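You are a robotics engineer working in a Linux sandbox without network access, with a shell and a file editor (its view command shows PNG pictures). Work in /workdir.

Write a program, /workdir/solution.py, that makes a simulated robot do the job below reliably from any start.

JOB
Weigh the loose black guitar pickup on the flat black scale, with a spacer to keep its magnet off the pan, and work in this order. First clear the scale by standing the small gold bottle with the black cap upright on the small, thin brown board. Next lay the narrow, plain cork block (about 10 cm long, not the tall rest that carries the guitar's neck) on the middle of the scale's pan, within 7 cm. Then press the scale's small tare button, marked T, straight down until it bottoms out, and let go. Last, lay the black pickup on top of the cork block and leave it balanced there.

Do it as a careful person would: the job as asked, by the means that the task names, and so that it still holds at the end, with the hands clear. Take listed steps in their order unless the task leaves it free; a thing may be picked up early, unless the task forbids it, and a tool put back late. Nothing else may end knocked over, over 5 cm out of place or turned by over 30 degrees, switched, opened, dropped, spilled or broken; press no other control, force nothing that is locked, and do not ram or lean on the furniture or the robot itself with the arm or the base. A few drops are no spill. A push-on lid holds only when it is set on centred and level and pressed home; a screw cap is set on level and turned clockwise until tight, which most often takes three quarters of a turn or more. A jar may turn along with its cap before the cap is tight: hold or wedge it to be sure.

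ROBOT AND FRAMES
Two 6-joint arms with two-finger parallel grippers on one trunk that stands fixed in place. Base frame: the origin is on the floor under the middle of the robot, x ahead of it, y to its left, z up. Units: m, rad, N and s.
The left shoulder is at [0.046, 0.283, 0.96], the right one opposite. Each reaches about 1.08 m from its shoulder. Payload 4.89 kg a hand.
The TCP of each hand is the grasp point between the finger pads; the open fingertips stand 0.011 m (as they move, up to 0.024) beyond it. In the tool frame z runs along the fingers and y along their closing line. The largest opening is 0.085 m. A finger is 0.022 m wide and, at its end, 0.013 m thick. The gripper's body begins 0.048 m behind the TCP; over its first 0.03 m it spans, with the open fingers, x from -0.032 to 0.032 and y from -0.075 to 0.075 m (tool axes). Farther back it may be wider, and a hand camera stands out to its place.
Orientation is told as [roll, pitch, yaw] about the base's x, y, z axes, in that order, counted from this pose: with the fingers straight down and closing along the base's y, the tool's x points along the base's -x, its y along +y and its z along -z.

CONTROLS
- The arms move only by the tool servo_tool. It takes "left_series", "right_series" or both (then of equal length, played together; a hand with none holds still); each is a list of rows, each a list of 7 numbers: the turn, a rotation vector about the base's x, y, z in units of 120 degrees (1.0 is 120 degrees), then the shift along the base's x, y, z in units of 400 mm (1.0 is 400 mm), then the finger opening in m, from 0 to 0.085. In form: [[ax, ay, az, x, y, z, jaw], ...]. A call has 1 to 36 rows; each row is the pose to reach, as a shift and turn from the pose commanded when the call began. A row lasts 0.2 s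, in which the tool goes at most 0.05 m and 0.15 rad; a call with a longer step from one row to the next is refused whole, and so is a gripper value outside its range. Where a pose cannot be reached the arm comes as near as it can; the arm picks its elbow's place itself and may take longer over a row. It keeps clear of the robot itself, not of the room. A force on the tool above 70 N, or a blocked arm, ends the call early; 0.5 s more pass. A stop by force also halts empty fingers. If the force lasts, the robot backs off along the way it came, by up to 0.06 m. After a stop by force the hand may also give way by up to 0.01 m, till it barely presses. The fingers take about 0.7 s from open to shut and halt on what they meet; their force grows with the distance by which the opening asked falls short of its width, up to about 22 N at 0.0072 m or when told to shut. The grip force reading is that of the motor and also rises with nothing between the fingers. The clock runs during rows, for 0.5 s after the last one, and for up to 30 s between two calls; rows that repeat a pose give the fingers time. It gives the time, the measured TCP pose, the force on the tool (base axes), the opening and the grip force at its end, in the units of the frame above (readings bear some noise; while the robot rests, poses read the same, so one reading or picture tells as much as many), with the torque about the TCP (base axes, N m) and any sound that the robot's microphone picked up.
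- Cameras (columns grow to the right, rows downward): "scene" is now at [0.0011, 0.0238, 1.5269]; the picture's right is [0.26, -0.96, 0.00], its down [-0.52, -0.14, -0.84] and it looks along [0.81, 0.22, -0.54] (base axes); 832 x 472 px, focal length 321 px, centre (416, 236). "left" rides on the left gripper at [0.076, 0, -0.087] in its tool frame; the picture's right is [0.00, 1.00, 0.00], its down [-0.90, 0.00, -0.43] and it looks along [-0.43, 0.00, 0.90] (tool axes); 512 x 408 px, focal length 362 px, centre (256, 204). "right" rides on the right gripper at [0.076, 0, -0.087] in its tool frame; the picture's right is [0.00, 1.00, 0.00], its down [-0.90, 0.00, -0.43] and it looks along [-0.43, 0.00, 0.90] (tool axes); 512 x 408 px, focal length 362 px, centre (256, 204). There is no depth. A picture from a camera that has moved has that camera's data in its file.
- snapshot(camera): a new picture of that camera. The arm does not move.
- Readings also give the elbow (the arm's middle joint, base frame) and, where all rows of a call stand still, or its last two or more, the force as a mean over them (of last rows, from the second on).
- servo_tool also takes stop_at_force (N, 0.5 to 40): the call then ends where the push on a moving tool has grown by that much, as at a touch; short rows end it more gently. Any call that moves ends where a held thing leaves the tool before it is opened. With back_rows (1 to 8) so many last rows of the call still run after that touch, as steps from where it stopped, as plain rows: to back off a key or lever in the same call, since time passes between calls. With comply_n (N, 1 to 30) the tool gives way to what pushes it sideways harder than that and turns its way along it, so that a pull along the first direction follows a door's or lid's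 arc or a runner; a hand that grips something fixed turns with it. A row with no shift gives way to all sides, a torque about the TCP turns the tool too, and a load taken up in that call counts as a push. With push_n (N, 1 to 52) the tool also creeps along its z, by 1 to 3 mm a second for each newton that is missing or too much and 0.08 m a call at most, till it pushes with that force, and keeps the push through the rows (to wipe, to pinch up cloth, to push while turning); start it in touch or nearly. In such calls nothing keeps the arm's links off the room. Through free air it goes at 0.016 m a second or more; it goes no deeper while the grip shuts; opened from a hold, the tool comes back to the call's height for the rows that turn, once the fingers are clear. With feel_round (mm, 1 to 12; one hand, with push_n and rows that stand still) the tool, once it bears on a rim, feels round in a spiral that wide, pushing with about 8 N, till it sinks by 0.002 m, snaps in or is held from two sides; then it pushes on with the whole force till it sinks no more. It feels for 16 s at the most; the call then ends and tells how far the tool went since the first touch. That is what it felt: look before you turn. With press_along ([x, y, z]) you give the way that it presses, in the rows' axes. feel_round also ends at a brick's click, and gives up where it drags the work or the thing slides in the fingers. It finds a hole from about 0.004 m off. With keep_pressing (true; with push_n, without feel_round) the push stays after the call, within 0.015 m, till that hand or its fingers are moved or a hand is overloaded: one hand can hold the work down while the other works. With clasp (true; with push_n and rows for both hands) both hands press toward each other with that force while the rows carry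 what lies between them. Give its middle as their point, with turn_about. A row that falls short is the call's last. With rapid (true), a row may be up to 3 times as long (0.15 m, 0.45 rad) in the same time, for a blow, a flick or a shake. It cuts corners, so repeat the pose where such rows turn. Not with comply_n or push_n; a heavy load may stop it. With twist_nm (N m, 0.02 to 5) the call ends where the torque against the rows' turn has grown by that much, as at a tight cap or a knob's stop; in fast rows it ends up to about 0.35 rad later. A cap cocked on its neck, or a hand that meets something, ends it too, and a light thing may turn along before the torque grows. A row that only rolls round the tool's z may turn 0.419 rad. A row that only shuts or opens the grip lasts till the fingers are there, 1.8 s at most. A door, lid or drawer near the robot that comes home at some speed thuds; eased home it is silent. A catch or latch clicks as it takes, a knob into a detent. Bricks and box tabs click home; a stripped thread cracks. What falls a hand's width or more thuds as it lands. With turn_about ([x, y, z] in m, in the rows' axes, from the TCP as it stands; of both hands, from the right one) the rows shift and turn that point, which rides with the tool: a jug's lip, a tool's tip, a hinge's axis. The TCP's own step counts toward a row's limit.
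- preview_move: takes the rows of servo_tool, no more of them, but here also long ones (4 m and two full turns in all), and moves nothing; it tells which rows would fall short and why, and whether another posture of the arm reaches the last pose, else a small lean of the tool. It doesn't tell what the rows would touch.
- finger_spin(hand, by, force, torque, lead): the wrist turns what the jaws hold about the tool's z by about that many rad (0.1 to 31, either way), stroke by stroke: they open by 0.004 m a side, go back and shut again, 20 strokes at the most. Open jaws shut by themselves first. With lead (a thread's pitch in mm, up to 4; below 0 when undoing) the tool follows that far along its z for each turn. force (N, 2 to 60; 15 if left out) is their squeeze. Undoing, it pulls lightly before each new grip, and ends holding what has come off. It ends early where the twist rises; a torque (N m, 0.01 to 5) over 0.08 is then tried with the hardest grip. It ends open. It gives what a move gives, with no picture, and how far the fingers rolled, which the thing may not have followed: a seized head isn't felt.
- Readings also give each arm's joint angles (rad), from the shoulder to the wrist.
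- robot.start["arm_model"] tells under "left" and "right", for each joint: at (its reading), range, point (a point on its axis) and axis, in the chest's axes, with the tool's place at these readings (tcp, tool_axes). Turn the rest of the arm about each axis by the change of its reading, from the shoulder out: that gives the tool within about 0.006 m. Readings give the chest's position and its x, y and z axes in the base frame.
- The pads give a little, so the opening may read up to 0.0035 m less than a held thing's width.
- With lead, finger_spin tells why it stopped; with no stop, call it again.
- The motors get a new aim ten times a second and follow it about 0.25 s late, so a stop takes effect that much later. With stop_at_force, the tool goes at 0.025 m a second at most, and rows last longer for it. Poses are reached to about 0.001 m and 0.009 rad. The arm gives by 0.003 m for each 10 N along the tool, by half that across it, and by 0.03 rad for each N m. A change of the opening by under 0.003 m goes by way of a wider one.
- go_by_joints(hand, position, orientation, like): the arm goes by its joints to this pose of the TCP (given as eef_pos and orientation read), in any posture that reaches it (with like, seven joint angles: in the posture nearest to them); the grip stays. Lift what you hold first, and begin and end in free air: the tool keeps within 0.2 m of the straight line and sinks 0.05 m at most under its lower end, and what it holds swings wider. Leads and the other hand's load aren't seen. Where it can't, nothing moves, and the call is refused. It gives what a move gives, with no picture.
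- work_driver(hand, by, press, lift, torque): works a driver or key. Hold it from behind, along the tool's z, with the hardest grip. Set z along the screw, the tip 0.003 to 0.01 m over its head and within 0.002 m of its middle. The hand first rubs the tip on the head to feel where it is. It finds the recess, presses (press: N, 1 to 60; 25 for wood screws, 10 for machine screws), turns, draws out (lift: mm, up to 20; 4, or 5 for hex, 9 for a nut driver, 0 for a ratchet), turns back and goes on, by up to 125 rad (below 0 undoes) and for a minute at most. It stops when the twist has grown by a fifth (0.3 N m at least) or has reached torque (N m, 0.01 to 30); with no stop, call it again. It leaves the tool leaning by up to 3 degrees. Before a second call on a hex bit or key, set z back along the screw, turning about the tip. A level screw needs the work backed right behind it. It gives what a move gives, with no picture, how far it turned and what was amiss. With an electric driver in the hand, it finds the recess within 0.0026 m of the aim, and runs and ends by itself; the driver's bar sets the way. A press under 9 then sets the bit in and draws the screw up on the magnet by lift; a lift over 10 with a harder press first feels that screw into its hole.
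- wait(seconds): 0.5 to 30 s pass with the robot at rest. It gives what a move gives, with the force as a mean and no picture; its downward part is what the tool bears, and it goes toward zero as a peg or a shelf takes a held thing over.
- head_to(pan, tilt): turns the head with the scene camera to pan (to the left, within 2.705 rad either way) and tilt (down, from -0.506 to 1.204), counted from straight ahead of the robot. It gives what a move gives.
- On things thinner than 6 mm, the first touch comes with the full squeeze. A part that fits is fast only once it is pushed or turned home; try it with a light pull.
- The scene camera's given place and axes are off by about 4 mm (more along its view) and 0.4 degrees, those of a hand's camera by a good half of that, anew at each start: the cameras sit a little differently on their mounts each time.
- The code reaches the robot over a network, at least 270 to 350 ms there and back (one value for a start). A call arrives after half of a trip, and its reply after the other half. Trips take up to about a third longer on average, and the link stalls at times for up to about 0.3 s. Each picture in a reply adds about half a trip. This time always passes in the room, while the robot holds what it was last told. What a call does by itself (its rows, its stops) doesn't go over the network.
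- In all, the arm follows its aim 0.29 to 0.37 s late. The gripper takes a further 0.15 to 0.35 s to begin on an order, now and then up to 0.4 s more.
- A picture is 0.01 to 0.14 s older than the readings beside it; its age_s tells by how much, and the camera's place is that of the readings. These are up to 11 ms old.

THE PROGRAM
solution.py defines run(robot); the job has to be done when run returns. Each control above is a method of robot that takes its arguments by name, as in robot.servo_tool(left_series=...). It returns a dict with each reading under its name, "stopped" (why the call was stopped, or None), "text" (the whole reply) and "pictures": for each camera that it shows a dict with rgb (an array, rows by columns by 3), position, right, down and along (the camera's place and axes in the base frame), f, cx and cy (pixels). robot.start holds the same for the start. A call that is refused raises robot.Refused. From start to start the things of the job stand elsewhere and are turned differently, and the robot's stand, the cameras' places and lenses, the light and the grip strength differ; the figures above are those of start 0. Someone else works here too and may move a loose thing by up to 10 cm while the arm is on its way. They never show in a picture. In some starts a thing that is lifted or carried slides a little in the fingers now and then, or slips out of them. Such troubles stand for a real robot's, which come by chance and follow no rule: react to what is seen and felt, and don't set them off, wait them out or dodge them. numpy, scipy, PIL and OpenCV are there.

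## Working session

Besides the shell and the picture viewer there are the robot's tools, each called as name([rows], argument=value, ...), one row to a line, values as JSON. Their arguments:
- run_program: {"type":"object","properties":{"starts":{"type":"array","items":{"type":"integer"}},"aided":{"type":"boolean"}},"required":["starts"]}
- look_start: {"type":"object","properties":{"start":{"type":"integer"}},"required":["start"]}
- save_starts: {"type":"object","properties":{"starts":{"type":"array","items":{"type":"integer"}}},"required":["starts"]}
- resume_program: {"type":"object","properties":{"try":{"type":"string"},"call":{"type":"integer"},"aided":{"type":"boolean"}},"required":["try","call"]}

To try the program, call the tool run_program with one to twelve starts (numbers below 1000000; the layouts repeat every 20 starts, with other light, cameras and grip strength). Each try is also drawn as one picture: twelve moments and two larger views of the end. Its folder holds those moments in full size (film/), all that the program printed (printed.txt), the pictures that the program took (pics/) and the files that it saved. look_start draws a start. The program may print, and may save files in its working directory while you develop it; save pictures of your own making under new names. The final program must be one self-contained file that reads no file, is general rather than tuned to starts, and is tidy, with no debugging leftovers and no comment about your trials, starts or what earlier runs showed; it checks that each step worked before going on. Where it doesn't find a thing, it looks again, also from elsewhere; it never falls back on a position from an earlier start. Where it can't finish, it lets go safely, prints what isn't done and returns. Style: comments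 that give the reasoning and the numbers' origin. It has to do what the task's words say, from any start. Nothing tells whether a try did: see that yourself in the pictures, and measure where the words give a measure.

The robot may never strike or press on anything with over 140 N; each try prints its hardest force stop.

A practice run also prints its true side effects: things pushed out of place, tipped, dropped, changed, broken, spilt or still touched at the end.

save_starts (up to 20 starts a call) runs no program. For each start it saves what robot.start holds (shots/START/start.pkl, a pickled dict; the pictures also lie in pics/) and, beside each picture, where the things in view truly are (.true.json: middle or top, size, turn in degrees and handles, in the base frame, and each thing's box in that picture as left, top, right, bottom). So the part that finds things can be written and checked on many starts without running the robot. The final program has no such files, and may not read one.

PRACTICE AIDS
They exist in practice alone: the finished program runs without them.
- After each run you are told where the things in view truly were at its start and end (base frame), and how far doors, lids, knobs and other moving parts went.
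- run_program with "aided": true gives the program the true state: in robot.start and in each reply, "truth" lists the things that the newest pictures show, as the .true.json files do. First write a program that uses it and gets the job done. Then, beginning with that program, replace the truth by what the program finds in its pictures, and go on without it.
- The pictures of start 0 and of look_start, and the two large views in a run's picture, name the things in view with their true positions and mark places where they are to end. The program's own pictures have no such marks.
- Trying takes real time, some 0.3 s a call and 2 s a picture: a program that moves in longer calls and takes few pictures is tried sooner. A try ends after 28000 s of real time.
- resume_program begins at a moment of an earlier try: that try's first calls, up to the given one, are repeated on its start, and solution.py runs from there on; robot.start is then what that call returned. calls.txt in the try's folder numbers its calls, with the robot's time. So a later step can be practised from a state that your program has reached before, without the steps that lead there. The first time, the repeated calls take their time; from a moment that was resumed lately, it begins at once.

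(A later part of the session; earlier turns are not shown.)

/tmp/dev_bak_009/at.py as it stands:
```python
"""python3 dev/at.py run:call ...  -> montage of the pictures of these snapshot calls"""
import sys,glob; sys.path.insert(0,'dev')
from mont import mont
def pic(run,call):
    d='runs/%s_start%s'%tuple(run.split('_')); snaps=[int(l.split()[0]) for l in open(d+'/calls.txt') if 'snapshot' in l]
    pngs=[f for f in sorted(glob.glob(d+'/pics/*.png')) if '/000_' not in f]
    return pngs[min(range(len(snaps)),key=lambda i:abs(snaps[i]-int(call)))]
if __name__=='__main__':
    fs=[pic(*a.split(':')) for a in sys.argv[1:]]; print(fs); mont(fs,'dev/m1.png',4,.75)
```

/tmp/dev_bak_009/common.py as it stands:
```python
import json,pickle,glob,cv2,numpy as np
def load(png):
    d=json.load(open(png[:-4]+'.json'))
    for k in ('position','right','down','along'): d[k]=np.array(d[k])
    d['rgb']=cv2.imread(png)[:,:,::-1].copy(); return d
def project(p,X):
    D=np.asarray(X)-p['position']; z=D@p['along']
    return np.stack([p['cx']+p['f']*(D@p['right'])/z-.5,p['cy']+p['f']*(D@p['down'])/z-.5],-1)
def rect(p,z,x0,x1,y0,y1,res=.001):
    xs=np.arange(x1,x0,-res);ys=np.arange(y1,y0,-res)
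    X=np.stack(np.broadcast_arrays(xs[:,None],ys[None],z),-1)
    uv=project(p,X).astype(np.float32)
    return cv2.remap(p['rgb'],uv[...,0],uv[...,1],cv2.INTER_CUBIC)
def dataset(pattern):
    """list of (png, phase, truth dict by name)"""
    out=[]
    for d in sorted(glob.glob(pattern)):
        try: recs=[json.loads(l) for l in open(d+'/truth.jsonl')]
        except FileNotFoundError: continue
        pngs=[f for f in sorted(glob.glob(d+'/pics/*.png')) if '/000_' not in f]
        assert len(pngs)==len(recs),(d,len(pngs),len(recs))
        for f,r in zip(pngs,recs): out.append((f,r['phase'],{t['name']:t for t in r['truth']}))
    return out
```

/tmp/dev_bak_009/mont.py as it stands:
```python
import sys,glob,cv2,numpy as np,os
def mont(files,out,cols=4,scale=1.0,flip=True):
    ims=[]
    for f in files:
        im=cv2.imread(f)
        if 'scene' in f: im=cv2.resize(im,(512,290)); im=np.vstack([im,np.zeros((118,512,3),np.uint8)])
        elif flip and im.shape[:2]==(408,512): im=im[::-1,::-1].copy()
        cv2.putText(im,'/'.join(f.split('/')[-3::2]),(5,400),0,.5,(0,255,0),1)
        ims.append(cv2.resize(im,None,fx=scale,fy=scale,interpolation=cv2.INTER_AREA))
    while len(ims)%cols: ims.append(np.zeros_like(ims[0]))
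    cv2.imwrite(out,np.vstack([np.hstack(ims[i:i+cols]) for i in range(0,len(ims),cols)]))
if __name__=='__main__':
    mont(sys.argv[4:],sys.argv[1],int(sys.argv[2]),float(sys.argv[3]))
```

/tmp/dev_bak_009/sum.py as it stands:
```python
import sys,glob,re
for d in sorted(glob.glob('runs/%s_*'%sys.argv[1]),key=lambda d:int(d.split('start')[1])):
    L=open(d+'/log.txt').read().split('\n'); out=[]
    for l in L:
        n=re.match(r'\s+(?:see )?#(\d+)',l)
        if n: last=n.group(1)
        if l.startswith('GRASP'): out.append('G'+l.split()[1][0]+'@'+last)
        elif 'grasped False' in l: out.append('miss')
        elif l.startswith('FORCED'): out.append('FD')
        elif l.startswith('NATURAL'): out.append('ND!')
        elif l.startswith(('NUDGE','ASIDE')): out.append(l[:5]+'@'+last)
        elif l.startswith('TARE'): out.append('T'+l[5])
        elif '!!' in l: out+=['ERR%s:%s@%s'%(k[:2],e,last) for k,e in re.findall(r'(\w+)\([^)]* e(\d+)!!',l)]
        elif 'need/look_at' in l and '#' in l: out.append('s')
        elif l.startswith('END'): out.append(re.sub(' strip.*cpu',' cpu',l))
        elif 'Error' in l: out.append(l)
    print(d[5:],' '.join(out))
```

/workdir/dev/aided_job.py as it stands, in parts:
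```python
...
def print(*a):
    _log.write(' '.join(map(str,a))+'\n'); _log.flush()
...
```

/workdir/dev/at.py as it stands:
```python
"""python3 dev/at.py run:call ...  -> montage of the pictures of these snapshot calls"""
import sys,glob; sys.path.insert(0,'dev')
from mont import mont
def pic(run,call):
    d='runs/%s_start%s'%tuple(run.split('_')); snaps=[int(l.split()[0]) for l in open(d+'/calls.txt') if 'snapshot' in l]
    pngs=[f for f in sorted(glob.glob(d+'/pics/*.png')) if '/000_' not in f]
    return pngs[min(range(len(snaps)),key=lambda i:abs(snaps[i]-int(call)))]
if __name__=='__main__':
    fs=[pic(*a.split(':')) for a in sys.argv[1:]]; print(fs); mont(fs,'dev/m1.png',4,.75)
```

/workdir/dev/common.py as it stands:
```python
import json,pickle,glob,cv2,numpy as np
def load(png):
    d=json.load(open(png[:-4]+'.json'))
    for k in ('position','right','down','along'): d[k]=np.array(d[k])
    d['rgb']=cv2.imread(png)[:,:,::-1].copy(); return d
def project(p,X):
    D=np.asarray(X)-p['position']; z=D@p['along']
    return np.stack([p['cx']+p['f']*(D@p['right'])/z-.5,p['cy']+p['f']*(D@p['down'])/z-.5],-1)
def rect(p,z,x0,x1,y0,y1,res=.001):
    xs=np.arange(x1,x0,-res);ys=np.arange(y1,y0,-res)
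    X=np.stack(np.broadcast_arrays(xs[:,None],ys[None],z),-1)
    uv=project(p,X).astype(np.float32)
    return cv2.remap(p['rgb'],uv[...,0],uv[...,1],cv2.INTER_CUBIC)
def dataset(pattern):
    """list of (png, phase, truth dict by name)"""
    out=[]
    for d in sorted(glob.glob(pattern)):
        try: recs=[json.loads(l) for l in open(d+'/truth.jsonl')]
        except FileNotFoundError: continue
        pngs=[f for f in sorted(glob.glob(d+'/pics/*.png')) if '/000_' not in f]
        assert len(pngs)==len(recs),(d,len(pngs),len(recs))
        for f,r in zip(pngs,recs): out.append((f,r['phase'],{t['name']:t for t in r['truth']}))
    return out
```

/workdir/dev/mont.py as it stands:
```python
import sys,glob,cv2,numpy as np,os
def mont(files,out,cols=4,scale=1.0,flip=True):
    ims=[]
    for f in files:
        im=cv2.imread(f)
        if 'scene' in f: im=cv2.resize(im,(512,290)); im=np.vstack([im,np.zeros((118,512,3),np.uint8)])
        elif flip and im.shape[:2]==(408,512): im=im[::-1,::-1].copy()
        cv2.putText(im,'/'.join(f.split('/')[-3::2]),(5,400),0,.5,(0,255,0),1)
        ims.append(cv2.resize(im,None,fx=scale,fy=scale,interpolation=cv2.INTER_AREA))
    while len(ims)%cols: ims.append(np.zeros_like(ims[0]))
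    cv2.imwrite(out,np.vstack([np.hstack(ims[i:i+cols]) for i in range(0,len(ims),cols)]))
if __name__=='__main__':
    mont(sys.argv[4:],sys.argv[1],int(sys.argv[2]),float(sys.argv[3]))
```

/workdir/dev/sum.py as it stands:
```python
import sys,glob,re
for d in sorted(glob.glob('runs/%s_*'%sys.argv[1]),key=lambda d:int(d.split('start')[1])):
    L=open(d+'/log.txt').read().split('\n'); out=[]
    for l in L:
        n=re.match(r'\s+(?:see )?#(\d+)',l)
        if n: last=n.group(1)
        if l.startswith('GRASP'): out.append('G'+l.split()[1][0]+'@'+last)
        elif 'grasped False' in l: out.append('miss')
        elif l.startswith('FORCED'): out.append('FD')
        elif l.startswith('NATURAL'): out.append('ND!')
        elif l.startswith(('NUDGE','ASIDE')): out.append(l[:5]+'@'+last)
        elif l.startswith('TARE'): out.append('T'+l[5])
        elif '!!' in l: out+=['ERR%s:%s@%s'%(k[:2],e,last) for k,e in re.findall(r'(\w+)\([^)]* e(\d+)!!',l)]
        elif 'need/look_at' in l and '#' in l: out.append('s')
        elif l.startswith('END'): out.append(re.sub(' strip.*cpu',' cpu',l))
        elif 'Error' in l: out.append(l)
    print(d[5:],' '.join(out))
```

```bash
cd /workdir; python3 dev/sum.py 009 | cut -c1-700; awk '/FORCED DROP pickup/{f=1} f' runs/009_start48/log.txt | grep -v "look_at/travel\|park/travel" | cut -c1-230 | head -70
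```

```text
009_start48 Gb@10 Gc@25 FD Gc@38 TT Gp@63 FD s s ERRpi:18@78 ERRpi:23@80 NUDGE@80 s s s s s s s s s s s s s s s s s NUDGE@132 s s ERRpi:72@143 s s s s ERRpi:126@153 s s s s ERRpi:115@163 ERRpi:117@165 NUDGE@165 s s s s s s s s s s s s s s s s s ERRpi:122@214 NUDGE@214 s s s s ERRpi:121@228 ERRpi:121@230 NUDGE@230 s ERRpi:123@238 ERRpi:121@240 NUDGE@240 s s s s ERRpi:123@254 ERRpi:120@256 NUDGE@256 s s s s ERRpi:124@270 ERRpi:121@272 NUDGE@272 s s ERRpi:116@282 s s s ERRpi:11@290 s s s s ERRpi:124@300 ERRpi:120@302 NUDGE@302 s s s s ERRpi:125@316 ERRpi:121@318 NUDGE@318 s s s s ERRpi:124@332 ERRpi:121@334 NUDGE@334 s s s s s s s s s s s s s s s s s ERRpi:121@384 NUDGE@384 s s s s s s s s s s 
009_start49 Gb@10 Gc@26 FD Gc@39 TT Gp@63 FD ND! Gp@76 END [] cpu 26
009_start50 Gb@10 Gc@25 FD Gc@39 TT Gp@63 FD NUDGE@76 Gp@85 END [] cpu 28
009_start51 Gb@10 Gc@25 FD Gc@38 TT Gp@63 miss Gp@69 FD NUDGE@82 Gp@91 END [] cpu 38
009_start52 Gb@10 Gc@25 miss Gc@31 FD Gc@44 TT Gp@68 FD ND! Gp@82 ND! ERRsc:10@90 ERRsc:10@92 Gp@92 END [] cpu 34
009_start53 Gb@10 Gc@25 FD Gc@38 TT Gp@63 FD NUDGE@76 Gp@85 END [] cpu 31
009_start54 Gb@10 Gc@25 FD Gc@38 TT Gp@63 FD NUDGE@76 Gp@85 END [] cpu 34
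009_start55 Gb@10 Gc@25 FD Gc@39 miss s Gc@47 TT Gp@71 FD s ERRpi:128@84 s s ERRsc:13@90 s ERRsc:12@92 s s s s s s s s s s s s s s ERRpi:129@131 ERRsc:11@131 NUDGE@131 ERRsc:12@137 s s s s s s s s s s s s s s s s s ERRpi:129@181 ERRsc:10@181 NUDGE@181 s s s s s s s s s s s s s s s s s ERRpi:129@231 ERRsc:11@231 NUDGE@231 ERRsc:12@237 s s s s s s s s s s s s s s s s s ERRpi:129@281 ERRsc:10@281 NUDGE@281 ERRsc:12@287 s s s s s s s s s s s s s s s s s ERRpi:129@331 ERRsc:11@331 NUDGE@331 ERRsc:12@337 s s s s s s s s s s s s s s s s s ERRpi:129@381 ERRsc:11@381 NUDGE@381 s s s s s s s s s s s s s s s s s ERRpi:129@431 NUDGE@431 s s s s s s s s s s s s ERRpi:125@465 s s s s s s s s s s s s s s s
FORCED DROP pickup [ 0.755 -0.001  0.931] -85
  #68 bring/transfer/carry r 148.9 18 [0.756 0.    0.958] [-0. -0. 95.] w 0.0408 [0.2 0.6 0.3] F1/-1  
  #72 bring/transfer/set_down r 156.8 5 [ 0.756 -0.     1.093] [ 0. -0. 95.] w 0.0 [ 0.2 -0.2  0.8] F0/-0  
      truth pickup [ 0.741 -0.008  0.903] 99.0 98
    see #74 cork(0.787 -0.004 0.897 y-91 t0 s0.80 v1.0 e2) scale(0.760 -0.002 0.869 y-0 t0 s0.83 v1.0 e2) MISSING ['pickup']
    see #76 cork(0.787 -0.004 0.897 y-91 t0 s0.82 v1.0 e2) scale(0.761 -0.002 0.869 y-1 t0 s0.82 v1.0 e2) MISSING ['pickup']
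    see #78 pickup(0.746 -0.025 0.899 y-86 t98 s0.46 v1.0 e18!!) cork(0.789 -0.005 0.897 y-92 t0 s0.82 v1.0 e3) scale(0.761 -0.002 0.869 y-1 t0 s0.79 v0.9 e3) MISSING []
    see #80 pickup(0.744 -0.030 0.899 y-85 t98 s0.28 v1.0 e23!!) cork(0.788 -0.005 0.897 y-91 t0 s0.80 v0.8 e3) scale(0.761 -0.002 0.869 y-0 t0 s0.84 v0.9 e3) MISSING []
NUDGE pickup(0.744 -0.030 0.899 y-85 t98 s0.28 v1.0 e23!!)
  #81 bring/nudge/travel r 179.5 5 [ 0.745 -0.03   0.982] [-0.  0. 20.] w 0.0848 [ 1.1 -0.1 -0.9] F0/0  
  #82 bring/nudge/fingers r 181.9 2 [ 0.745 -0.03   0.982] [-0.  0. 20.] w 0.0 [ 1.1 -0.  -0.9] F1/-0  
  #83 bring/nudge r 184.5 12 [ 0.746 -0.031  0.952] [-0.  0. 20.] w 0.0 [ 1.6 -1.  30. ] F1/1 stopped in row 8 (right hand): the force on the tool changed by as much as  
  #84 bring/nudge r 187.6 10 [ 0.785 -0.028  0.948] [ 0.  0. 20.] w 0.0 [-0.5  0.1 -0.1] F0/-0  
  #85 bring/nudge r 189.7 5 [ 0.783 -0.027  1.008] [ 0.  0. 20.] w 0.0 [-2.   0.5 -0.1] F1/0  
      truth cork [ 0.797 -0.001  0.896] -83.0 90
      truth pickup [ 0.754 -0.005  0.901] 98.0 61
    see #87 cork(0.797 -0.004 0.897 y-83 t0 s0.74 v1.0 e3) scale(0.761 -0.002 0.869 y-0 t0 s0.73 v0.8 e3) MISSING ['pickup']
    see #89 cork(0.798 -0.003 0.897 y-83 t0 s0.74 v1.0 e3) scale(0.760 -0.002 0.869 y-0 t0 s0.85 v1.0 e2) MISSING ['pickup']
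    see #91 cork(0.798 -0.004 0.897 y-83 t0 s0.81 v1.0 e3) scale(0.761 -0.002 0.869 y-0 t0 s0.80 v0.9 e2) MISSING ['pickup']
    see #93 cork(0.794 -0.002 0.897 y-83 t0 s0.76 v1.0 e3) scale(0.759 -0.002 0.869 y-0 t0 s0.75 v0.7 e2) MISSING ['pickup']
    see #95 cork(0.798 -0.004 0.897 y-83 t0 s0.69 v1.0 e3) board(0.804 0.316 0.863 y14 t0 s0.64 v0.3 e5) scale(0.761 -0.002 0.869 y-0 t0 s0.86 v1.0 e2) MISSING ['pickup']
    see #97 cork(0.798 -0.003 0.897 y-84 t0 s0.66 v1.0 e3) scale(0.761 -0.003 0.869 y-0 t0 s0.75 v0.8 e3) MISSING ['pickup']
    see #100 bottle(0.805 0.318 0.902 y47 t0 s0.43 v1.0 e5) cork(0.795 0.001 0.897 y-84 t0 s0.70 v1.0 e3) board(0.804 0.316 0.863 y16 t0 s0.57 v0.8 e5) scale(0.758 0.001 0.869 y-0 t0 s0.65 v0.8 e2) MISSING ['pickup']
    see #103  MISSING ['pickup']
    see #106 bottle(0.805 0.316 0.902 y42 t0 s0.47 v1.0 e3) board(0.804 0.313 0.863 y13 t0 s0.64 v0.7 e2) MISSING ['pickup']
    see #109  MISSING ['pickup']
    see #112 bottle(0.805 0.316 0.902 y42 t0 s0.47 v0.2 e3) board(0.804 0.312 0.863 y14 t0 s0.60 v0.6 e2) MISSING ['pickup']
    see #114 bottle(0.805 0.316 0.902 y42 t0 s0.47 v0.3 e3) cork(0.793 0.001 0.897 y-83 t0 s0.71 v1.0 e5) board(0.804 0.314 0.863 y10 t0 s0.58 v0.5 e4) scale(0.758 0.001 0.869 y0 t0 s0.60 v0.6 e2) MISSING ['pickup']
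    see #116 cork(0.794 0.001 0.897 y-82 t0 s0.66 v1.0 e4) scale(0.758 0.003 0.869 y-1 t0 s0.69 v0.9 e4) MISSING ['pickup']
    see #118 bottle(0.804 0.316 0.902 y5 t0 s0.46 v1.0 e3) board(0.804 0.313 0.863 y15 t0 s0.54 v0.6 e3) MISSING ['pickup']
    see #121 scale(0.758 0.003 0.869 y-1 t0 s0.69 v0.2 e4) MISSING ['pickup']
    see #124 bottle(0.804 0.316 0.902 y5 t0 s0.46 v0.4 e3) board(0.803 0.311 0.863 y13 t0 s0.64 v0.7 e2) MISSING ['pickup']
    see #127  MISSING ['pickup']
    see #130  MISSING ['pickup']
    see #132 pickup(0.748 -0.011 0.902 y97 t35 s0.27 v1.0 e9) cork(0.795 0.002 0.897 y-83 t0 s0.75 v0.7 e4) scale(0.758 0.002 0.869 y-0 t0 s0.78 v1.0 e3) MISSING []
NUDGE pickup(0.748 -0.011 0.902 y97 t35 s0.27 v1.0 e9)
  #133 bring/nudge/travel l 319.8 5 [ 0.748 -0.014  0.991] [ -0.   0. -22.] w 0.0851 [ 0.9 -2.4  2.7] F1/1  
  #134 bring/nudge/fingers l 322.1 2 [ 0.748 -0.014  0.991] [ -0.   0. -22.] w 0.0 [ 0.9 -2.4  2.7] F0/-0  
  #135 bring/nudge l 325.6 13 [ 0.748 -0.013  0.942] [  0.   0. -22.] w 0.0 [ 1.1 -1.5 17.3] F2/2 stopped in row 12 (left hand): the force on the tool changed by as much as  
  #136 bring/nudge l 328.6 10 [ 0.72  -0.041  0.942] [  0.  -0. -23.] w 0.0 [-0.5  0.4  3.7] F8/8  
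  #137 bring/nudge l 330.7 5 [ 0.719 -0.04   1.002] [ -0.  -0. -23.] w 0.0 [-1.   0.6  0.4] F0/0  
      truth pickup [ 0.725 -0.033  0.901] 98.0 61
    see #139 cork(0.795 0.002 0.897 y-83 t0 s0.79 v1.0 e4) scale(0.760 0.003 0.869 y-0 t0 s0.77 v0.9 e3) MISSING ['pickup']
    see #141 cork(0.794 0.002 0.897 y-83 t0 s0.81 v1.0 e5) scale(0.758 0.004 0.869 y-0 t0 s0.81 v1.0 e4) MISSING ['pickup']
    see #143 pickup(0.787 -0.026 0.937 y92 t98 s0.50 v1.0 e72!!) cork(0.794 0.002 0.897 y-83 t0 s0.81 v0.4 e5) scale(0.756 0.001 0.869 y-1 t0 s0.73 v0.7 e4) MISSING []
    see #145 cork(0.795 0.002 0.897 y-83 t0 s0.75 v1.0 e4) scale(0.759 0.003 0.869 y-0 t0 s0.65 v0.8 e3) MISSING ['pickup']
    see #147 cork(0.795 0.002 0.897 y-83 t0 s0.83 v1.0 e4) scale(0.758 0.004 0.869 y1 t0 s0.78 v1.0 e4) MISSING ['pickup']
    see #149 cork(0.793 -0.000 0.897 y-83 t0 s0.81 v1.0 e4) scale(0.757 0.001 0.869 y1 t0 s0.73 v0.8 e4) MISSING ['pickup']
    see #151 cork(0.796 0.004 0.897 y-83 t0 s0.85 v1.0 e5) scale(0.761 0.003 0.869 y-0 t0 s0.68 v0.7 e3) MISSING ['pickup']
    see #153 pickup(0.836 0.026 0.899 y-90 t98 s0.45 v1.0 e126!!) cork(0.794 0.003 0.897 y-83 t0 s0.81 v0.8 e5) board(0.803 0.311 0.863 y13 t0 s0.64 v0.4 e2) scale(0.758 0.003 0.869 y-1 t0 s0.77 v0.8 e3) MISSING []
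    see #155 cork(0.794 0.003 0.897 y-83 t0 s0.75 v1.0 e5) scale(0.766 0.003 0.869 y-0 t0 s0.62 v0.7 e7) MISSING ['pickup']
    see #157 cork(0.794 0.002 0.897 y-83 t0 s0.81 v1.0 e5) board(0.803 0.311 0.863 y13 t0 s0.64 v0.2 e2) scale(0.767 0.003 0.869 y0 t0 s0.60 v0.8 e7) MISSING ['pickup']
    see #159 cork(0.793 -0.001 0.897 y-83 t0 s0.81 v1.0 e4) scale(0.758 0.001 0.869 y-1 t0 s0.65 v0.6 e2) MISSING ['pickup']
    see #161 cork(0.796 0.003 0.897 y-83 t0 s0.79 v1.0 e4) scale(0.761 0.003 0.869 y0 t0 s0.65 v0.6 e3) MISSING ['pickup']
    see #163 pickup(0.815 0.026 0.937 y-82 t98 s0.46 v1.0 e115!!) cork(0.793 0.002 0.897 y-84 t0 s0.83 v0.8 e5) board(0.803 0.311 0.863 y13 t0 s0.64 v0.4 e2) scale(0.757 0.003 0.869 y-0 t0 s0.75 v0.8 e4) MISSING []
    see #165 pickup(0.818 0.026 0.937 y-85 t98 s0.26 v1.0 e117!!) cork(0.794 0.002 0.897 y-84 t0 s0.76 v0.7 e5) scale(0.766 0.003 0.869 y-0 t0 s0.58 v0.5 e7) MISSING []
NUDGE pickup(0.818 0.026 0.937 y-85 t98 s0.26 v1.0 e117!!)
  #166 bring/nudge/travel l 414.4 4 [0.818 0.025 1.02 ] [ -0.  -0. -19.] w 0.0853 [-0.8 -1.2 -1.5] F1/0  
  #167 bring/nudge/fingers l 416.7 2 [0.818 0.025 1.02 ] [ -0.  -0. -19.] w 0.0 [-0.8 -1.3 -1.4] F0/0  
  #168 bring/nudge l 420.5 11 [0.818 0.026 0.958] [ -0.  -0. -19.] w 0.0 [-0.4  0.3 -2.1] F1/0  
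  #169 bring/nudge l 422.5 5 [0.813 0.029 1.016] [ -0.  -0. -19.] w 0.0 [-0.2  1.  -2.1] F1/0  
    see #171 cork(0.794 0.002 0.897 y-84 t0 s0.76 v1.0 e4) scale(0.766 0.002 0.869 y-0 t0 s0.62 v0.7 e6) MISSING ['pickup']
    see #173 cork(0.795 0.002 0.897 y-83 t0 s0.82 v1.0 e4) board(0.803 0.311 0.863 y13 t0 s0.64 v0.4 e2) scale(0.767 0.003 0.869 y0 t0 s0.61 v0.8 e7) MISSING ['pickup']
    see #175 cork(0.793 -0.000 0.897 y-83 t0 s0.78 v1.0 e4) scale(0.765 0.001 0.869 y-0 t0 s0.65 v0.6 e5) MISSING ['pickup']
    see #177 cork(0.796 0.003 0.897 y-84 t0 s0.87 v1.0 e4) scale(0.761 0.003 0.869 y0 t0 s0.62 v0.6 e3) MISSING ['pickup']
    see #179 cork(0.795 0.002 0.897 y-84 t0 s0.84 v1.0 e4) board(0.803 0.311 0.863 y13 t0 s0.64 v0.4 e2) scale(0.758 0.003 0.869 y-1 t0 s0.79 v1.0 e3) MISSING ['pickup']
    see #181 bottle(0.805 0.317 0.902 y-2 t0 s0.45 v1.0 e4) cork(0.795 0.001 0.897 y-85 t0 s0.74 v1.0 e3) board(0.804 0.314 0.863 y12 t0 s0.58 v0.7 e3) scale(0.757 0.000 0.869 y-1 t0 s0.61 v0.7 e3) MISSING ['pickup']
    see #183 cork(0.795 0.002 0.897 y-83 t0 s0.69 v0.7 e4) scale(0.761 0.005 0.869 y-0 t0 s0.63 v0.9 e5) MISSING ['pickup']
    see #185 bottle(0.805 0.316 0.902 y10 t0 s0.46 v1.0 e3) board(0.804 0.313 0.863 y12 t0 s0.63 v0.7 e3) MISSING ['pickup']
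    see #188  MISSING ['pickup']
```

```bash
cd /workdir; awk '/FORCED DROP pickup/{f=1} f' runs/009_start55/log.txt | grep -v "look_at/travel\|park/travel" | cut -c1-230 | head -60
```

```text
FORCED DROP pickup [ 0.71  -0.052  0.931] 83
  #76 bring/transfer/carry r 162.9 20 [ 0.71  -0.052  0.962] [-0. -0. 83.] w 0.0408 [0.3 0.8 1.7] F2/-1  
  #80 bring/transfer/set_down r 170.3 5 [ 0.709 -0.052  1.094] [-0. -0. 83.] w 0.0 [-0.1  0.9  0.2] F1/-0  
      truth pickup [ 0.661 -0.05   0.888] 84.0 180
    see #82 cork(0.737 -0.056 0.897 y90 t0 s0.84 v1.0 e4) scale(0.715 -0.051 0.869 y-0 t0 s0.79 v1.0 e5) MISSING ['pickup']
    see #84 pickup(0.788 -0.030 0.899 y86 t98 s0.50 v1.0 e128!!) cork(0.737 -0.056 0.897 y90 t0 s0.83 v0.8 e4) scale(0.716 -0.051 0.869 y-0 t0 s0.78 v0.8 e6) MISSING []
    see #86 cork(0.739 -0.056 0.897 y90 t0 s0.81 v1.0 e5) scale(0.714 -0.051 0.869 y-0 t0 s0.62 v0.6 e4) MISSING ['pickup']
    see #88 cork(0.739 -0.056 0.897 y89 t0 s0.82 v1.0 e5) scale(0.714 -0.051 0.869 y0 t0 s0.64 v0.7 e4) MISSING ['pickup']
    see #90 cork(0.738 -0.054 0.897 y90 t0 s0.85 v1.0 e4) scale(0.723 -0.048 0.869 y-0 t0 s0.63 v0.6 e13!!) MISSING ['pickup']
    see #92 cork(0.737 -0.058 0.897 y89 t0 s0.80 v1.0 e5) scale(0.721 -0.053 0.869 y-1 t0 s0.65 v0.6 e12!!) MISSING ['pickup']
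    see #94 bottle(0.740 0.257 0.902 y20 t0 s0.56 v0.5 e6) cork(0.738 -0.056 0.897 y90 t0 s0.86 v1.0 e4) board(0.739 0.257 0.863 y58 t0 s0.58 v0.6 e5) scale(0.715 -0.050 0.869 y-0 t0 s0.84 v1.0 e5) MISSING ['pickup']
    see #96 cork(0.738 -0.058 0.897 y90 t0 s0.81 v1.0 e5) scale(0.715 -0.054 0.869 y-0 t0 s0.74 v1.0 e6) MISSING ['pickup']
    see #99 bottle(0.739 0.261 0.902 y1 t0 s0.44 v1.0 e4) cork(0.736 -0.052 0.897 y88 t0 s0.64 v0.6 e4) board(0.740 0.261 0.863 y56 t0 s0.57 v0.6 e5) scale(0.713 -0.047 0.869 y-0 t0 s0.60 v0.7 e4) MISSING ['pickup']
    see #102 scale(0.713 -0.047 0.869 y-0 t0 s0.60 v0.3 e4) MISSING ['pickup']
    see #105 bottle(0.738 0.262 0.902 y5 t0 s0.44 v1.0 e3) board(0.739 0.260 0.863 y56 t0 s0.60 v0.8 e4) MISSING ['pickup']
    see #108  MISSING ['pickup']
    see #111  MISSING ['pickup']
    see #113 bottle(0.739 0.262 0.902 y-1 t0 s0.48 v0.8 e4) cork(0.735 -0.052 0.897 y88 t0 s0.69 v0.8 e4) board(0.739 0.261 0.863 y56 t0 s0.58 v0.7 e5) scale(0.713 -0.047 0.869 y-0 t0 s0.60 v0.4 e4) MISSING ['pickup']
    see #115 cork(0.736 -0.055 0.897 y89 t0 s0.73 v1.0 e3) scale(0.714 -0.048 0.869 y0 t0 s0.73 v1.0 e5) MISSING ['pickup']
    see #117 bottle(0.737 0.262 0.902 y5 t0 s0.51 v1.0 e3) board(0.738 0.261 0.863 y56 t0 s0.51 v0.7 e4) MISSING ['pickup']
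    see #120 cork(0.736 -0.055 0.897 y89 t0 s0.73 v0.3 e3) scale(0.714 -0.048 0.869 y0 t0 s0.73 v0.3 e5) MISSING ['pickup']
    see #123 board(0.738 0.261 0.863 y56 t0 s0.51 v0.1 e4) MISSING ['pickup']
    see #126  MISSING ['pickup']
    see #129  MISSING ['pickup']
    see #131 pickup(0.787 -0.074 0.899 y93 t98 s0.28 v1.0 e129!!) cork(0.737 -0.055 0.897 y89 t0 s0.85 v1.0 e3) scale(0.721 -0.049 0.869 y-0 t0 s0.61 v0.7 e11!!) MISSING []
NUDGE pickup(0.787 -0.074 0.899 y93 t98 s0.28 v1.0 e129!!)
  #132 bring/nudge/travel l 308.1 6 [ 0.79  -0.076  0.984] [  0.   0. -25.] w 0.0848 [ 3.1 -1.5  0.9] F1/0  
  #133 bring/nudge/fingers l 310.4 2 [ 0.79  -0.076  0.985] [  0.   0. -25.] w 0.0 [ 2.8 -1.5  1.4] F2/-1  
  #134 bring/nudge l 314.1 12 [ 0.789 -0.076  0.924] [  0.   0. -25.] w 0.0 [ 1.4 -2.2  1.3] F0/0  
  #135 bring/nudge l 316.0 5 [ 0.771 -0.071  0.985] [  0.   0. -25.] w 0.0 [ 0.2 -2.9  1.2] F1/1  
    see #137 cork(0.737 -0.056 0.897 y90 t0 s0.85 v1.0 e3) scale(0.722 -0.050 0.869 y-0 t0 s0.52 v0.8 e12!!) MISSING ['pickup']
    see #139 cork(0.737 -0.055 0.897 y90 t0 s0.87 v1.0 e3) scale(0.714 -0.050 0.869 y-1 t0 s0.82 v1.0 e4) MISSING ['pickup']
    see #141 cork(0.735 -0.054 0.897 y90 t0 s0.85 v1.0 e2) scale(0.712 -0.047 0.869 y-1 t0 s0.73 v0.8 e4) MISSING ['pickup']
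    see #143 cork(0.736 -0.056 0.897 y88 t0 s0.88 v1.0 e3) scale(0.713 -0.051 0.869 y-1 t0 s0.70 v0.6 e3) MISSING ['pickup']
    see #145 bottle(0.737 0.262 0.902 y5 t0 s0.51 v0.4 e3) cork(0.736 -0.053 0.897 y89 t0 s0.88 v1.0 e3) board(0.740 0.259 0.863 y58 t0 s0.56 v0.7 e5) scale(0.713 -0.049 0.869 y0 t0 s0.83 v1.0 e3) MISSING ['pickup']
    see #147 cork(0.736 -0.055 0.897 y89 t0 s0.82 v1.0 e3) scale(0.716 -0.048 0.869 y-0 t0 s0.75 v1.0 e6) MISSING ['pickup']
    see #149 bottle(0.739 0.261 0.902 y4 t0 s0.44 v1.0 e4) cork(0.736 -0.053 0.897 y89 t0 s0.62 v0.6 e4) board(0.740 0.261 0.863 y56 t0 s0.55 v0.6 e5) scale(0.713 -0.048 0.869 y-1 t0 s0.59 v0.7 e4) MISSING ['pickup']
    see #152 scale(0.713 -0.048 0.869 y-1 t0 s0.59 v0.4 e4) MISSING ['pickup']
    see #155 bottle(0.738 0.262 0.902 y3 t0 s0.44 v1.0 e3) board(0.739 0.261 0.863 y53 t0 s0.60 v0.8 e4) MISSING ['pickup']
    see #158  MISSING ['pickup']
    see #161  MISSING ['pickup']
    see #163 bottle(0.739 0.260 0.902 y-5 t0 s0.51 v0.7 e4) cork(0.735 -0.051 0.897 y89 t0 s0.70 v0.7 e4) board(0.739 0.261 0.863 y58 t0 s0.58 v0.7 e4) scale(0.713 -0.048 0.869 y-1 t0 s0.59 v0.4 e4) MISSING ['pickup']
    see #165 cork(0.736 -0.055 0.897 y89 t0 s0.73 v1.0 e3) scale(0.713 -0.048 0.869 y1 t0 s0.74 v1.0 e4) MISSING ['pickup']
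    see #167 bottle(0.738 0.262 0.902 y-5 t0 s0.49 v1.0 e3) board(0.738 0.261 0.863 y55 t0 s0.51 v0.8 e4) MISSING ['pickup']
    see #170 cork(0.736 -0.055 0.897 y89 t0 s0.73 v0.3 e3) scale(0.713 -0.048 0.869 y1 t0 s0.74 v0.3 e4) MISSING ['pickup']
    see #173 board(0.738 0.261 0.863 y55 t0 s0.51 v0.1 e4) MISSING ['pickup']
    see #176  MISSING ['pickup']
    see #179  MISSING ['pickup']
    see #181 pickup(0.788 -0.073 0.899 y92 t98 s0.29 v1.0 e129!!) cork(0.737 -0.055 0.897 y90 t0 s0.86 v1.0 e3) scale(0.720 -0.049 0.869 y-0 t0 s0.61 v0.7 e10!!) MISSING []
NUDGE pickup(0.788 -0.073 0.899 y92 t98 s0.29 v1.0 e129!!)
  #182 bring/nudge/travel l 456.3 6 [ 0.79  -0.075  0.984] [ -0.  -0. -25.] w 0.0852 [ 2.8 -1.6  1.1] F1/-0  
  #183 bring/nudge/fingers l 458.6 2 [ 0.79  -0.075  0.985] [ -0.  -0. -25.] w 0.0 [ 2.6 -1.7  1.5] F1/-0  
  #184 bring/nudge l 462.3 12 [ 0.788 -0.076  0.924] [ -0.  -0. -25.] w 0.0 [ 1.  -2.4  1.6] F0/0  
  #185 bring/nudge l 464.2 5 [ 0.773 -0.07   0.986] [  0.  -0. -25.] w 0.0 [ 3.  -3.3  2.6] F1/1  
    see #187 cork(0.737 -0.055 0.897 y90 t0 s0.85 v1.0 e3) scale(0.714 -0.049 0.869 y-0 t0 s0.68 v0.8 e4) MISSING ['pickup']
    see #189 cork(0.737 -0.055 0.897 y90 t0 s0.88 v1.0 e3) scale(0.714 -0.049 0.869 y0 t0 s0.82 v1.0 e4) MISSING ['pickup']
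    see #191 cork(0.735 -0.053 0.897 y90 t0 s0.86 v1.0 e2) scale(0.713 -0.047 0.869 y-0 t0 s0.74 v0.8 e4) MISSING ['pickup']
    see #193 cork(0.736 -0.056 0.897 y88 t0 s0.88 v1.0 e3) scale(0.713 -0.051 0.869 y-0 t0 s0.70 v0.6 e3) MISSING ['pickup']
    see #195 bottle(0.738 0.262 0.902 y-5 t0 s0.49 v0.4 e3) cork(0.737 -0.053 0.897 y90 t0 s0.89 v1.0 e4) board(0.740 0.258 0.863 y57 t0 s0.57 v0.7 e5) scale(0.714 -0.049 0.869 y-0 t0 s0.85 v1.0 e4) MISSING ['pickup']
    see #197 cork(0.736 -0.056 0.897 y90 t0 s0.84 v1.0 e3) scale(0.716 -0.049 0.869 y-0 t0 s0.74 v1.0 e6) MISSING ['pickup']
```

```bash
cd /workdir; python3 - <<'EOF'
import sys; sys.path.insert(0,'dev')
from at import pic
from mont import mont
mont([pic('009_48',c) for c in (74,78,87,139)]+[pic('009_55',c) for c in (82,88,90,92)],'dev/m1.png',4,1.0)
EOF
```

```text
(no output)
```

View /workdir/dev/m1.png

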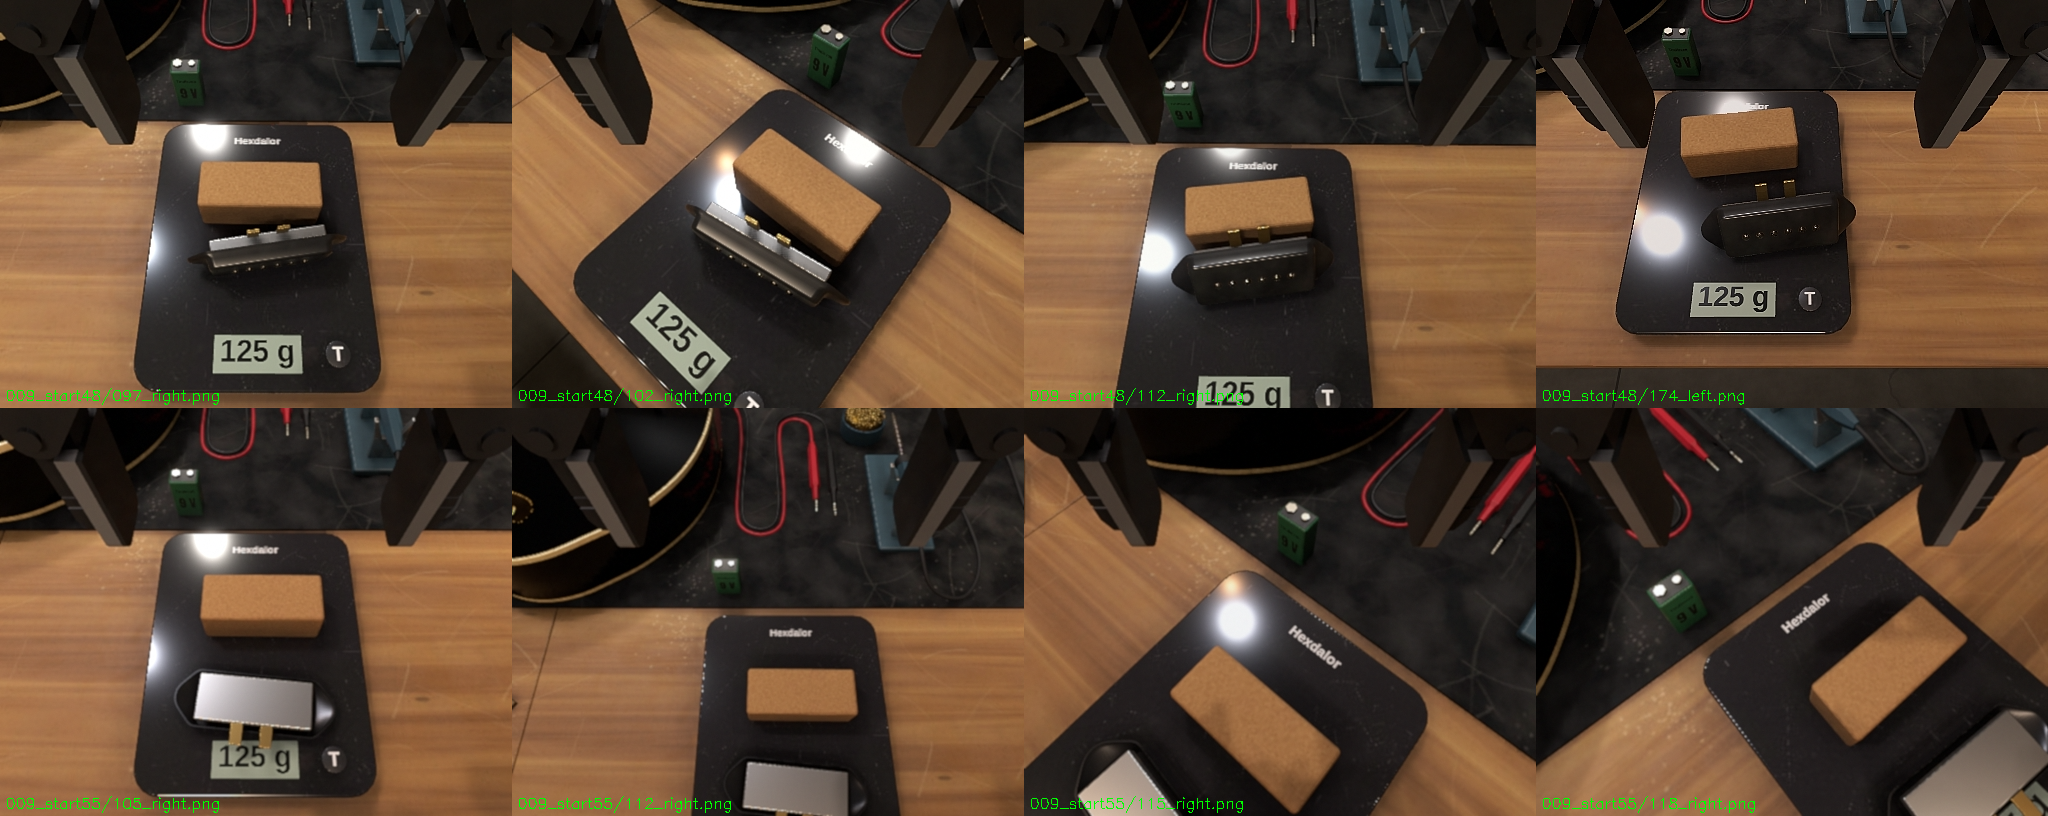

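```bash
cd /workdir; cat dev/u1.py | head -50; cat dev/u4.py; cat dev/show.py; python3 - <<'EOF'
import sys; sys.path.insert(0,'dev')
from common import *
import collections
c=collections.Counter()
for f,ph,tr in dataset('runs/00[3-9]*'):
    t=tr.get('black spare pickup')
    if t and t['tilt']>8 and 'carry' not in ph: c[(f.split('/')[1],t['tilt'],tuple(t['centre']),t['yaw'])]+=1
for k,v in c.items(): print(k,v)
EOF
```

```text
"""scores at the true pose for fully shown things in look_at pictures"""
from vt import *
import multiprocessing as mp
def recs(pattern):
    out=[]
    for d in sorted(glob.glob(pattern)):
        R=[json.loads(l) for l in open(d+'/truth.jsonl')]
        pngs=[f for f in sorted(glob.glob(d+'/pics/*.png')) if '/000_' not in f]
        assert len(pngs)==len(R),d
        for f,r in zip(pngs,R): out.append((f,r))
    return out
def vw(f,r):
    p=load(f); c,A=tool_of(p); w=r['width']
    return p,View(p).without([c+x@A.T for x in finger_points(w,0.024-0.013*(w/OPEN)**3)],5)
def one(a):
    f,r=a; T=things({t['name']:t for t in r['truth']}); p,v=vw(f,r); out=[]
    for k,t in T.items():
        if t.raw.get('tilt',0)>3 and k!='bottle': continue
        u=v.without(o.surface() for j,o in T.items() if j in LOOSE and KINDS.index(j)>KINDS.index(k))
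        s=u.refine(t,DOUBT); s2=u.refine(t,TRUST)
        out.append(dict(f=f,kind=k,ph=r['phase'],true=s.score,trust=s2.score,shown=s2.shown,res=(k,s.centre,s.axes),e=[s2.off(t)],z=t.foot,d=np.linalg.norm(t.centre-p['position'])))
    return out
if __name__=='__main__':
    A=[a for a in recs(sys.argv[1]) if not a[1]['held']][::int(sys.argv[2])]
    R=sum(mp.Pool(2).map(one,A),[]); pickle.dump(R,open('dev/res.pkl','wb'))
    for k in KINDS:
        for name,sel in (('far',lambda r:r['d']>.36),('mid',lambda r:r['d']<=.36 and 'look_at' in r['ph']),('pre',lambda r:'look_at' not in r['ph'])):
            X=[r for r in R if r['kind']==k and sel(r)]; Y=[r for r in X if r['shown']>.9]
            if Y: print(k,name,len(Y),'full',np.percentile([r['true'] for r in Y],[0,5,25,50]).round(2),'any/trust',np.percentile([r['trust'] for r in X],[0,2,10]).round(2),'err',(1000*np.percentile([r['e'][0] for r in X if r['shown']>.5],[50,95,100])).round(1))
"""true vs false by family"""
from u1 import *
cv2.setNumThreads(1)
KIND=sys.argv[1]
def job(a):
    f,r=a; T=things({t['name']:t for t in r['truth']}); p,v=vw(f,r); d='/'.join(f.split('/')[:2])
    L=open(d+'/log.txt').read().split('strip')[-1].split(); b=Bench()
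    b.back=float(L[1]) if len(L)<6 else T['scale'].centre[0]+.126; b.front=b.back-.26
    for k in T:
        if k!=KIND: b.note(T[k])
    if KIND not in T: return []
    t=T[KIND]; v=v.without(o.surface() for k,o in b.things.items() if k in LOOSE and KINDS.index(k)>KINDS.index(KIND))
    P=b.places(v,KIND); near=P[P[:,0]<b.back]; out=[]
    shown=v.match(KIND,t.centre[None],t.axes[None],True,DOUBT)[1][0]
    for fam,B in [('level',b.level_poses(KIND,P,attitudes(KIND))),('prop',b.propped_poses(KIND,near))]+[('edge',b.level_poses(KIND,near,ON_EDGE))]*(KIND=='pickup'):
        res=sorted(v.search(KIND,B,DOUBT),key=lambda g:-g.score)
        good=[g for g in res if apart(g.centre,t.centre)<.015]; bad=[g for g in res if apart(g.centre,t.centre)>.04]
        pk=lambda g:(g[0].kind,g[0].centre,g[0].axes) if g else None
        out.append(dict(f=f,ph=r['phase'],kind=fam,true=good[0].score if good else 0,false=bad[0].score if bad else 0,res=pk(good or res) if shown>.9 else None,bad=pk(bad),shown=shown,tilt=t.raw.get('tilt',0)))
    return out
if __name__=='__main__':
    A=[a for a in recs(sys.argv[2]) if not a[1].get('held') and any(NAMES.get(t['name'])==KIND for t in a[1]['truth'])][::int(sys.argv[3])]
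    R=sum(mp.Pool(2).map(job,A,2),[]); pickle.dump(R,open('dev/res.pkl','wb'))
    for fam in ('level','prop','edge'):
        X=[r for r in R if r['kind']==fam]
        if X:
            tr=np.sort([r['true'] for r in X if r['shown']>.9]); fa=np.sort([r['false'] for r in X])[::-1]
            print(KIND,fam,len(X),'true low',tr[:6].round(2),'high',tr[-3:].round(2),'| false',fa[:8].round(2),'med %.2f'%np.median(fa))
from vt import *
R=pickle.load(open('dev/res.pkl','rb'))
def crop(r,key,sz=220):
    p=load(r['f']); t=Thing(*r[key]); im=(255*(p['rgb'][:,:,::-1]/255.)**.7).astype(np.uint8).copy()
    uv=project(p,t.at(box_points(-t.size/2,t.size/2,1))); c=uv.mean(0); h=max(np.ptp(uv,axis=0).max()*.7,40)
    M=np.array([[-sz/2/h,0,sz/2+c[0]*sz/2/h],[0,-sz/2/h,sz/2+c[1]*sz/2/h]]); im=cv2.warpAffine(im,M,(sz,sz))
    m=PICKUP_ON_EDGE if t.axes[2,1]>.9 and t.kind=="pickup" else MODELS[t.kind]; P=t.at(m.edge_points); d=P-p['position']
    o=((m.one_face@t.axes.T)*d).sum(1)<0; q=((m.other_face@t.axes.T)*d).sum(1)<0
    for x in project(p,P[(o^q)|(o&q&(m.crease>0))])@M[:,:2].T+M[:,2]: cv2.circle(im,(int(x[0]),int(x[1])),2,(0,255,0),-1)
    cv2.putText(im,'%s %s %.2f'%(t.kind,r['ph'].split()[-1],r['false' if key=='bad' else 'true']),(2,12),0,.45,(0,255,255),1)
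    cv2.putText(im,r['f'].split('/')[1][2:]+'/'+r['f'].split('/')[-1][:3],(2,sz-4),0,.45,(0,255,255),1)
    return im
rows=[]
for spec in sys.argv[1:]:
    kind,key=spec.split(':')
    X=[r for r in R if r['kind'].startswith(kind) and r[key if key!='err' else 'res']]
    X.sort(key=lambda r:-r['false'] if key=='bad' else -r['e'][0] if key=='err' else r['true'])
    ims=[crop(r,'bad' if key=='bad' else 'res') for r in X[:7]]
    rows.append(np.hstack(ims+[np.zeros_like(ims[0])]*(7-len(ims))))
cv2.imwrite('dev/m1.png',np.vstack(rows))
('004_start17', 98, (0.726, -0.129, 0.885), 178.0) 5
('004_start17', 98, (0.725, -0.138, 0.885), 178.0) 3
('004_start17', 98, (0.725, -0.147, 0.885), 178.0) 3
('004_start17', 98, (0.725, -0.156, 0.885), 178.0) 3
('004_start18', 26, (0.706, -0.178, 0.878), 178.0) 2
('007_start20', 16, (0.731, -0.111, 0.881), 90.0) 4
('007_start32', 17, (0.682, -0.115, 0.88), 39.0) 3
('008_start44', 18, (0.766, -0.153, 0.883), -138.0) 2
('008_start44', 17, (0.793, -0.156, 0.883), -130.0) 3
('008_start47', 17, (0.815, -0.155, 0.883), 130.0) 3
('008_start47', 16, (0.813, -0.158, 0.882), 132.0) 3
('009_start48', 98, (0.74, -0.008, 0.903), 99.0) 4
('009_start48', 61, (0.756, -0.005, 0.901), 98.0) 19
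('009_start48', 61, (0.727, -0.033, 0.901), 98.0) 130
('009_start55', 180, (0.656, -0.049, 0.888), 84.0) 320
```

```bash
cd /workdir; cat dev/vt.py; cat > dev/v2.py <<'EOF'
from u1 import *
def rolled_truth(t):
    """pose from truth: roll sign is tried both ways by caller"""
    return t
import collections
G=collections.defaultdict(list)
for f,ph,tr in dataset('runs/00[4-9]*'):
    t=tr.get('black spare pickup')
    if t and t['tilt']>50 and 'carry' not in ph: G[(f.split('/')[1],t['tilt'])].append((f,t))
rows=[]
for k,v in G.items():
    ims=[]
    for f,t in v:
        p=load(f); c=np.array(t['centre']); uv=project(p,c)
        if not(70<uv[0]<442 and 50<uv[1]<360) or np.linalg.norm(c-p['position'])>.36: continue
        s=.075*362/np.linalg.norm(c-p['position']); sz=300
        im=(255*(p['rgb'][:,:,::-1]/255.)**.7).astype(np.uint8)
        M=np.array([[sz/2/s,0,sz/2-uv[0]*sz/2/s],[0,sz/2/s,sz/2-uv[1]*sz/2/s]]); im=cv2.warpAffine(im,M,(sz,sz),flags=cv2.INTER_CUBIC)
        cv2.putText(im,f.split('/')[1][2:]+'/'+f.split('/')[-1][:3]+' %d'%t['tilt'],(2,sz-4),0,.45,(0,255,255),1); ims.append(im)
    ims=ims[:6]; rows.append(np.hstack(ims+[np.zeros_like(ims[0])]*(6-len(ims))))
cv2.imwrite('dev/m1.png',np.vstack(rows))
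EOF
python3 dev/v2.py
```

```text
import sys,time,os; os.environ["OMP_NUM_THREADS"]="1"; os.environ["OPENBLAS_NUM_THREADS"]="1"; sys.path.insert(0,"dev")
from common import *
src=''.join(open('dev/'+f).read() for f in ('p0_head.py','p1_vision.py','p1b_bench.py','p2_motion.py','p3_plan.py','p4_job.py'))
exec(open('dev/par.py').read()); PAR.update(eval(os.environ.get('PAR','{}')))
exec(compile(src,'sol','exec'))
NAMES={'gold touch-up bottle':'bottle','fibreboard offcut':'board','cork block':'cork','black spare pickup':'pickup','parts scale pan':'scale'}
GW={'bottle':.032,'cork':.036,'pickup':.0407}
def things(tr):
    T={}
    for n,t in tr.items():
        k=NAMES.get(n)
        if not k: continue
        c=np.array(t.get('centre',t.get('top'))); R=yawed(deg(t['yaw']))
        if k=='scale': R=yawed(deg(t['yaw']+90)); c=c-R@PAN_MIDDLE
        if k=='board': R=yawed(deg(t['yaw']+16))
        if k=='cork' and t['tilt']<45 or k=='pickup' and t['tilt']>3: pass
        if k=='pickup': c=c+R@[0,0.005,0]
        if k=='bottle':
            cap=[x for x in tr.values() if x['name'].endswith('cap')]
            if cap: a=np.array(cap[0]['centre'])-c
            elif t['tilt']>45: a=yawed(deg(t['yaw']-90))[:,0]
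            else: a=UP
            a=a/np.linalg.norm(a)
            if t['tilt']<4: a=UP
            R=yawed(np.arctan2(a[1],a[0]))@pitched(np.arccos(a[2])); c=c+.005*a
        T[k]=Thing(k,c,R); T[k].raw=t
    return T
def tool_of(p):
    y=p['right']; z=-.43*p['down']+.9*p['along']; z/=np.linalg.norm(z); x=np.cross(y,z); A=np.column_stack([x,y,z])
    return p['position']-A@[.076,0,-.087],A
def opening_of(ph):
    k,_,s=ph.partition(' ')
    if s in('pre','at'): return GW[k]+.03
    if s=='over': return GW[k]
    return OPEN
def view_of(f,ph):
    p=load(f); c,A=tool_of(p)
    w=opening_of(ph); return p,View(p).without([c+x@A.T for x in finger_points(w,0.024-0.013*(w/OPEN)**3)],5)
def draw(p,t,im,col):
    m=MODELS[t.kind]
    for P in t.at(m.edge_points):
        u,v=project(p,P); cv2.circle(im,(int(round(u)),int(round(v))),1,col,-1)
```

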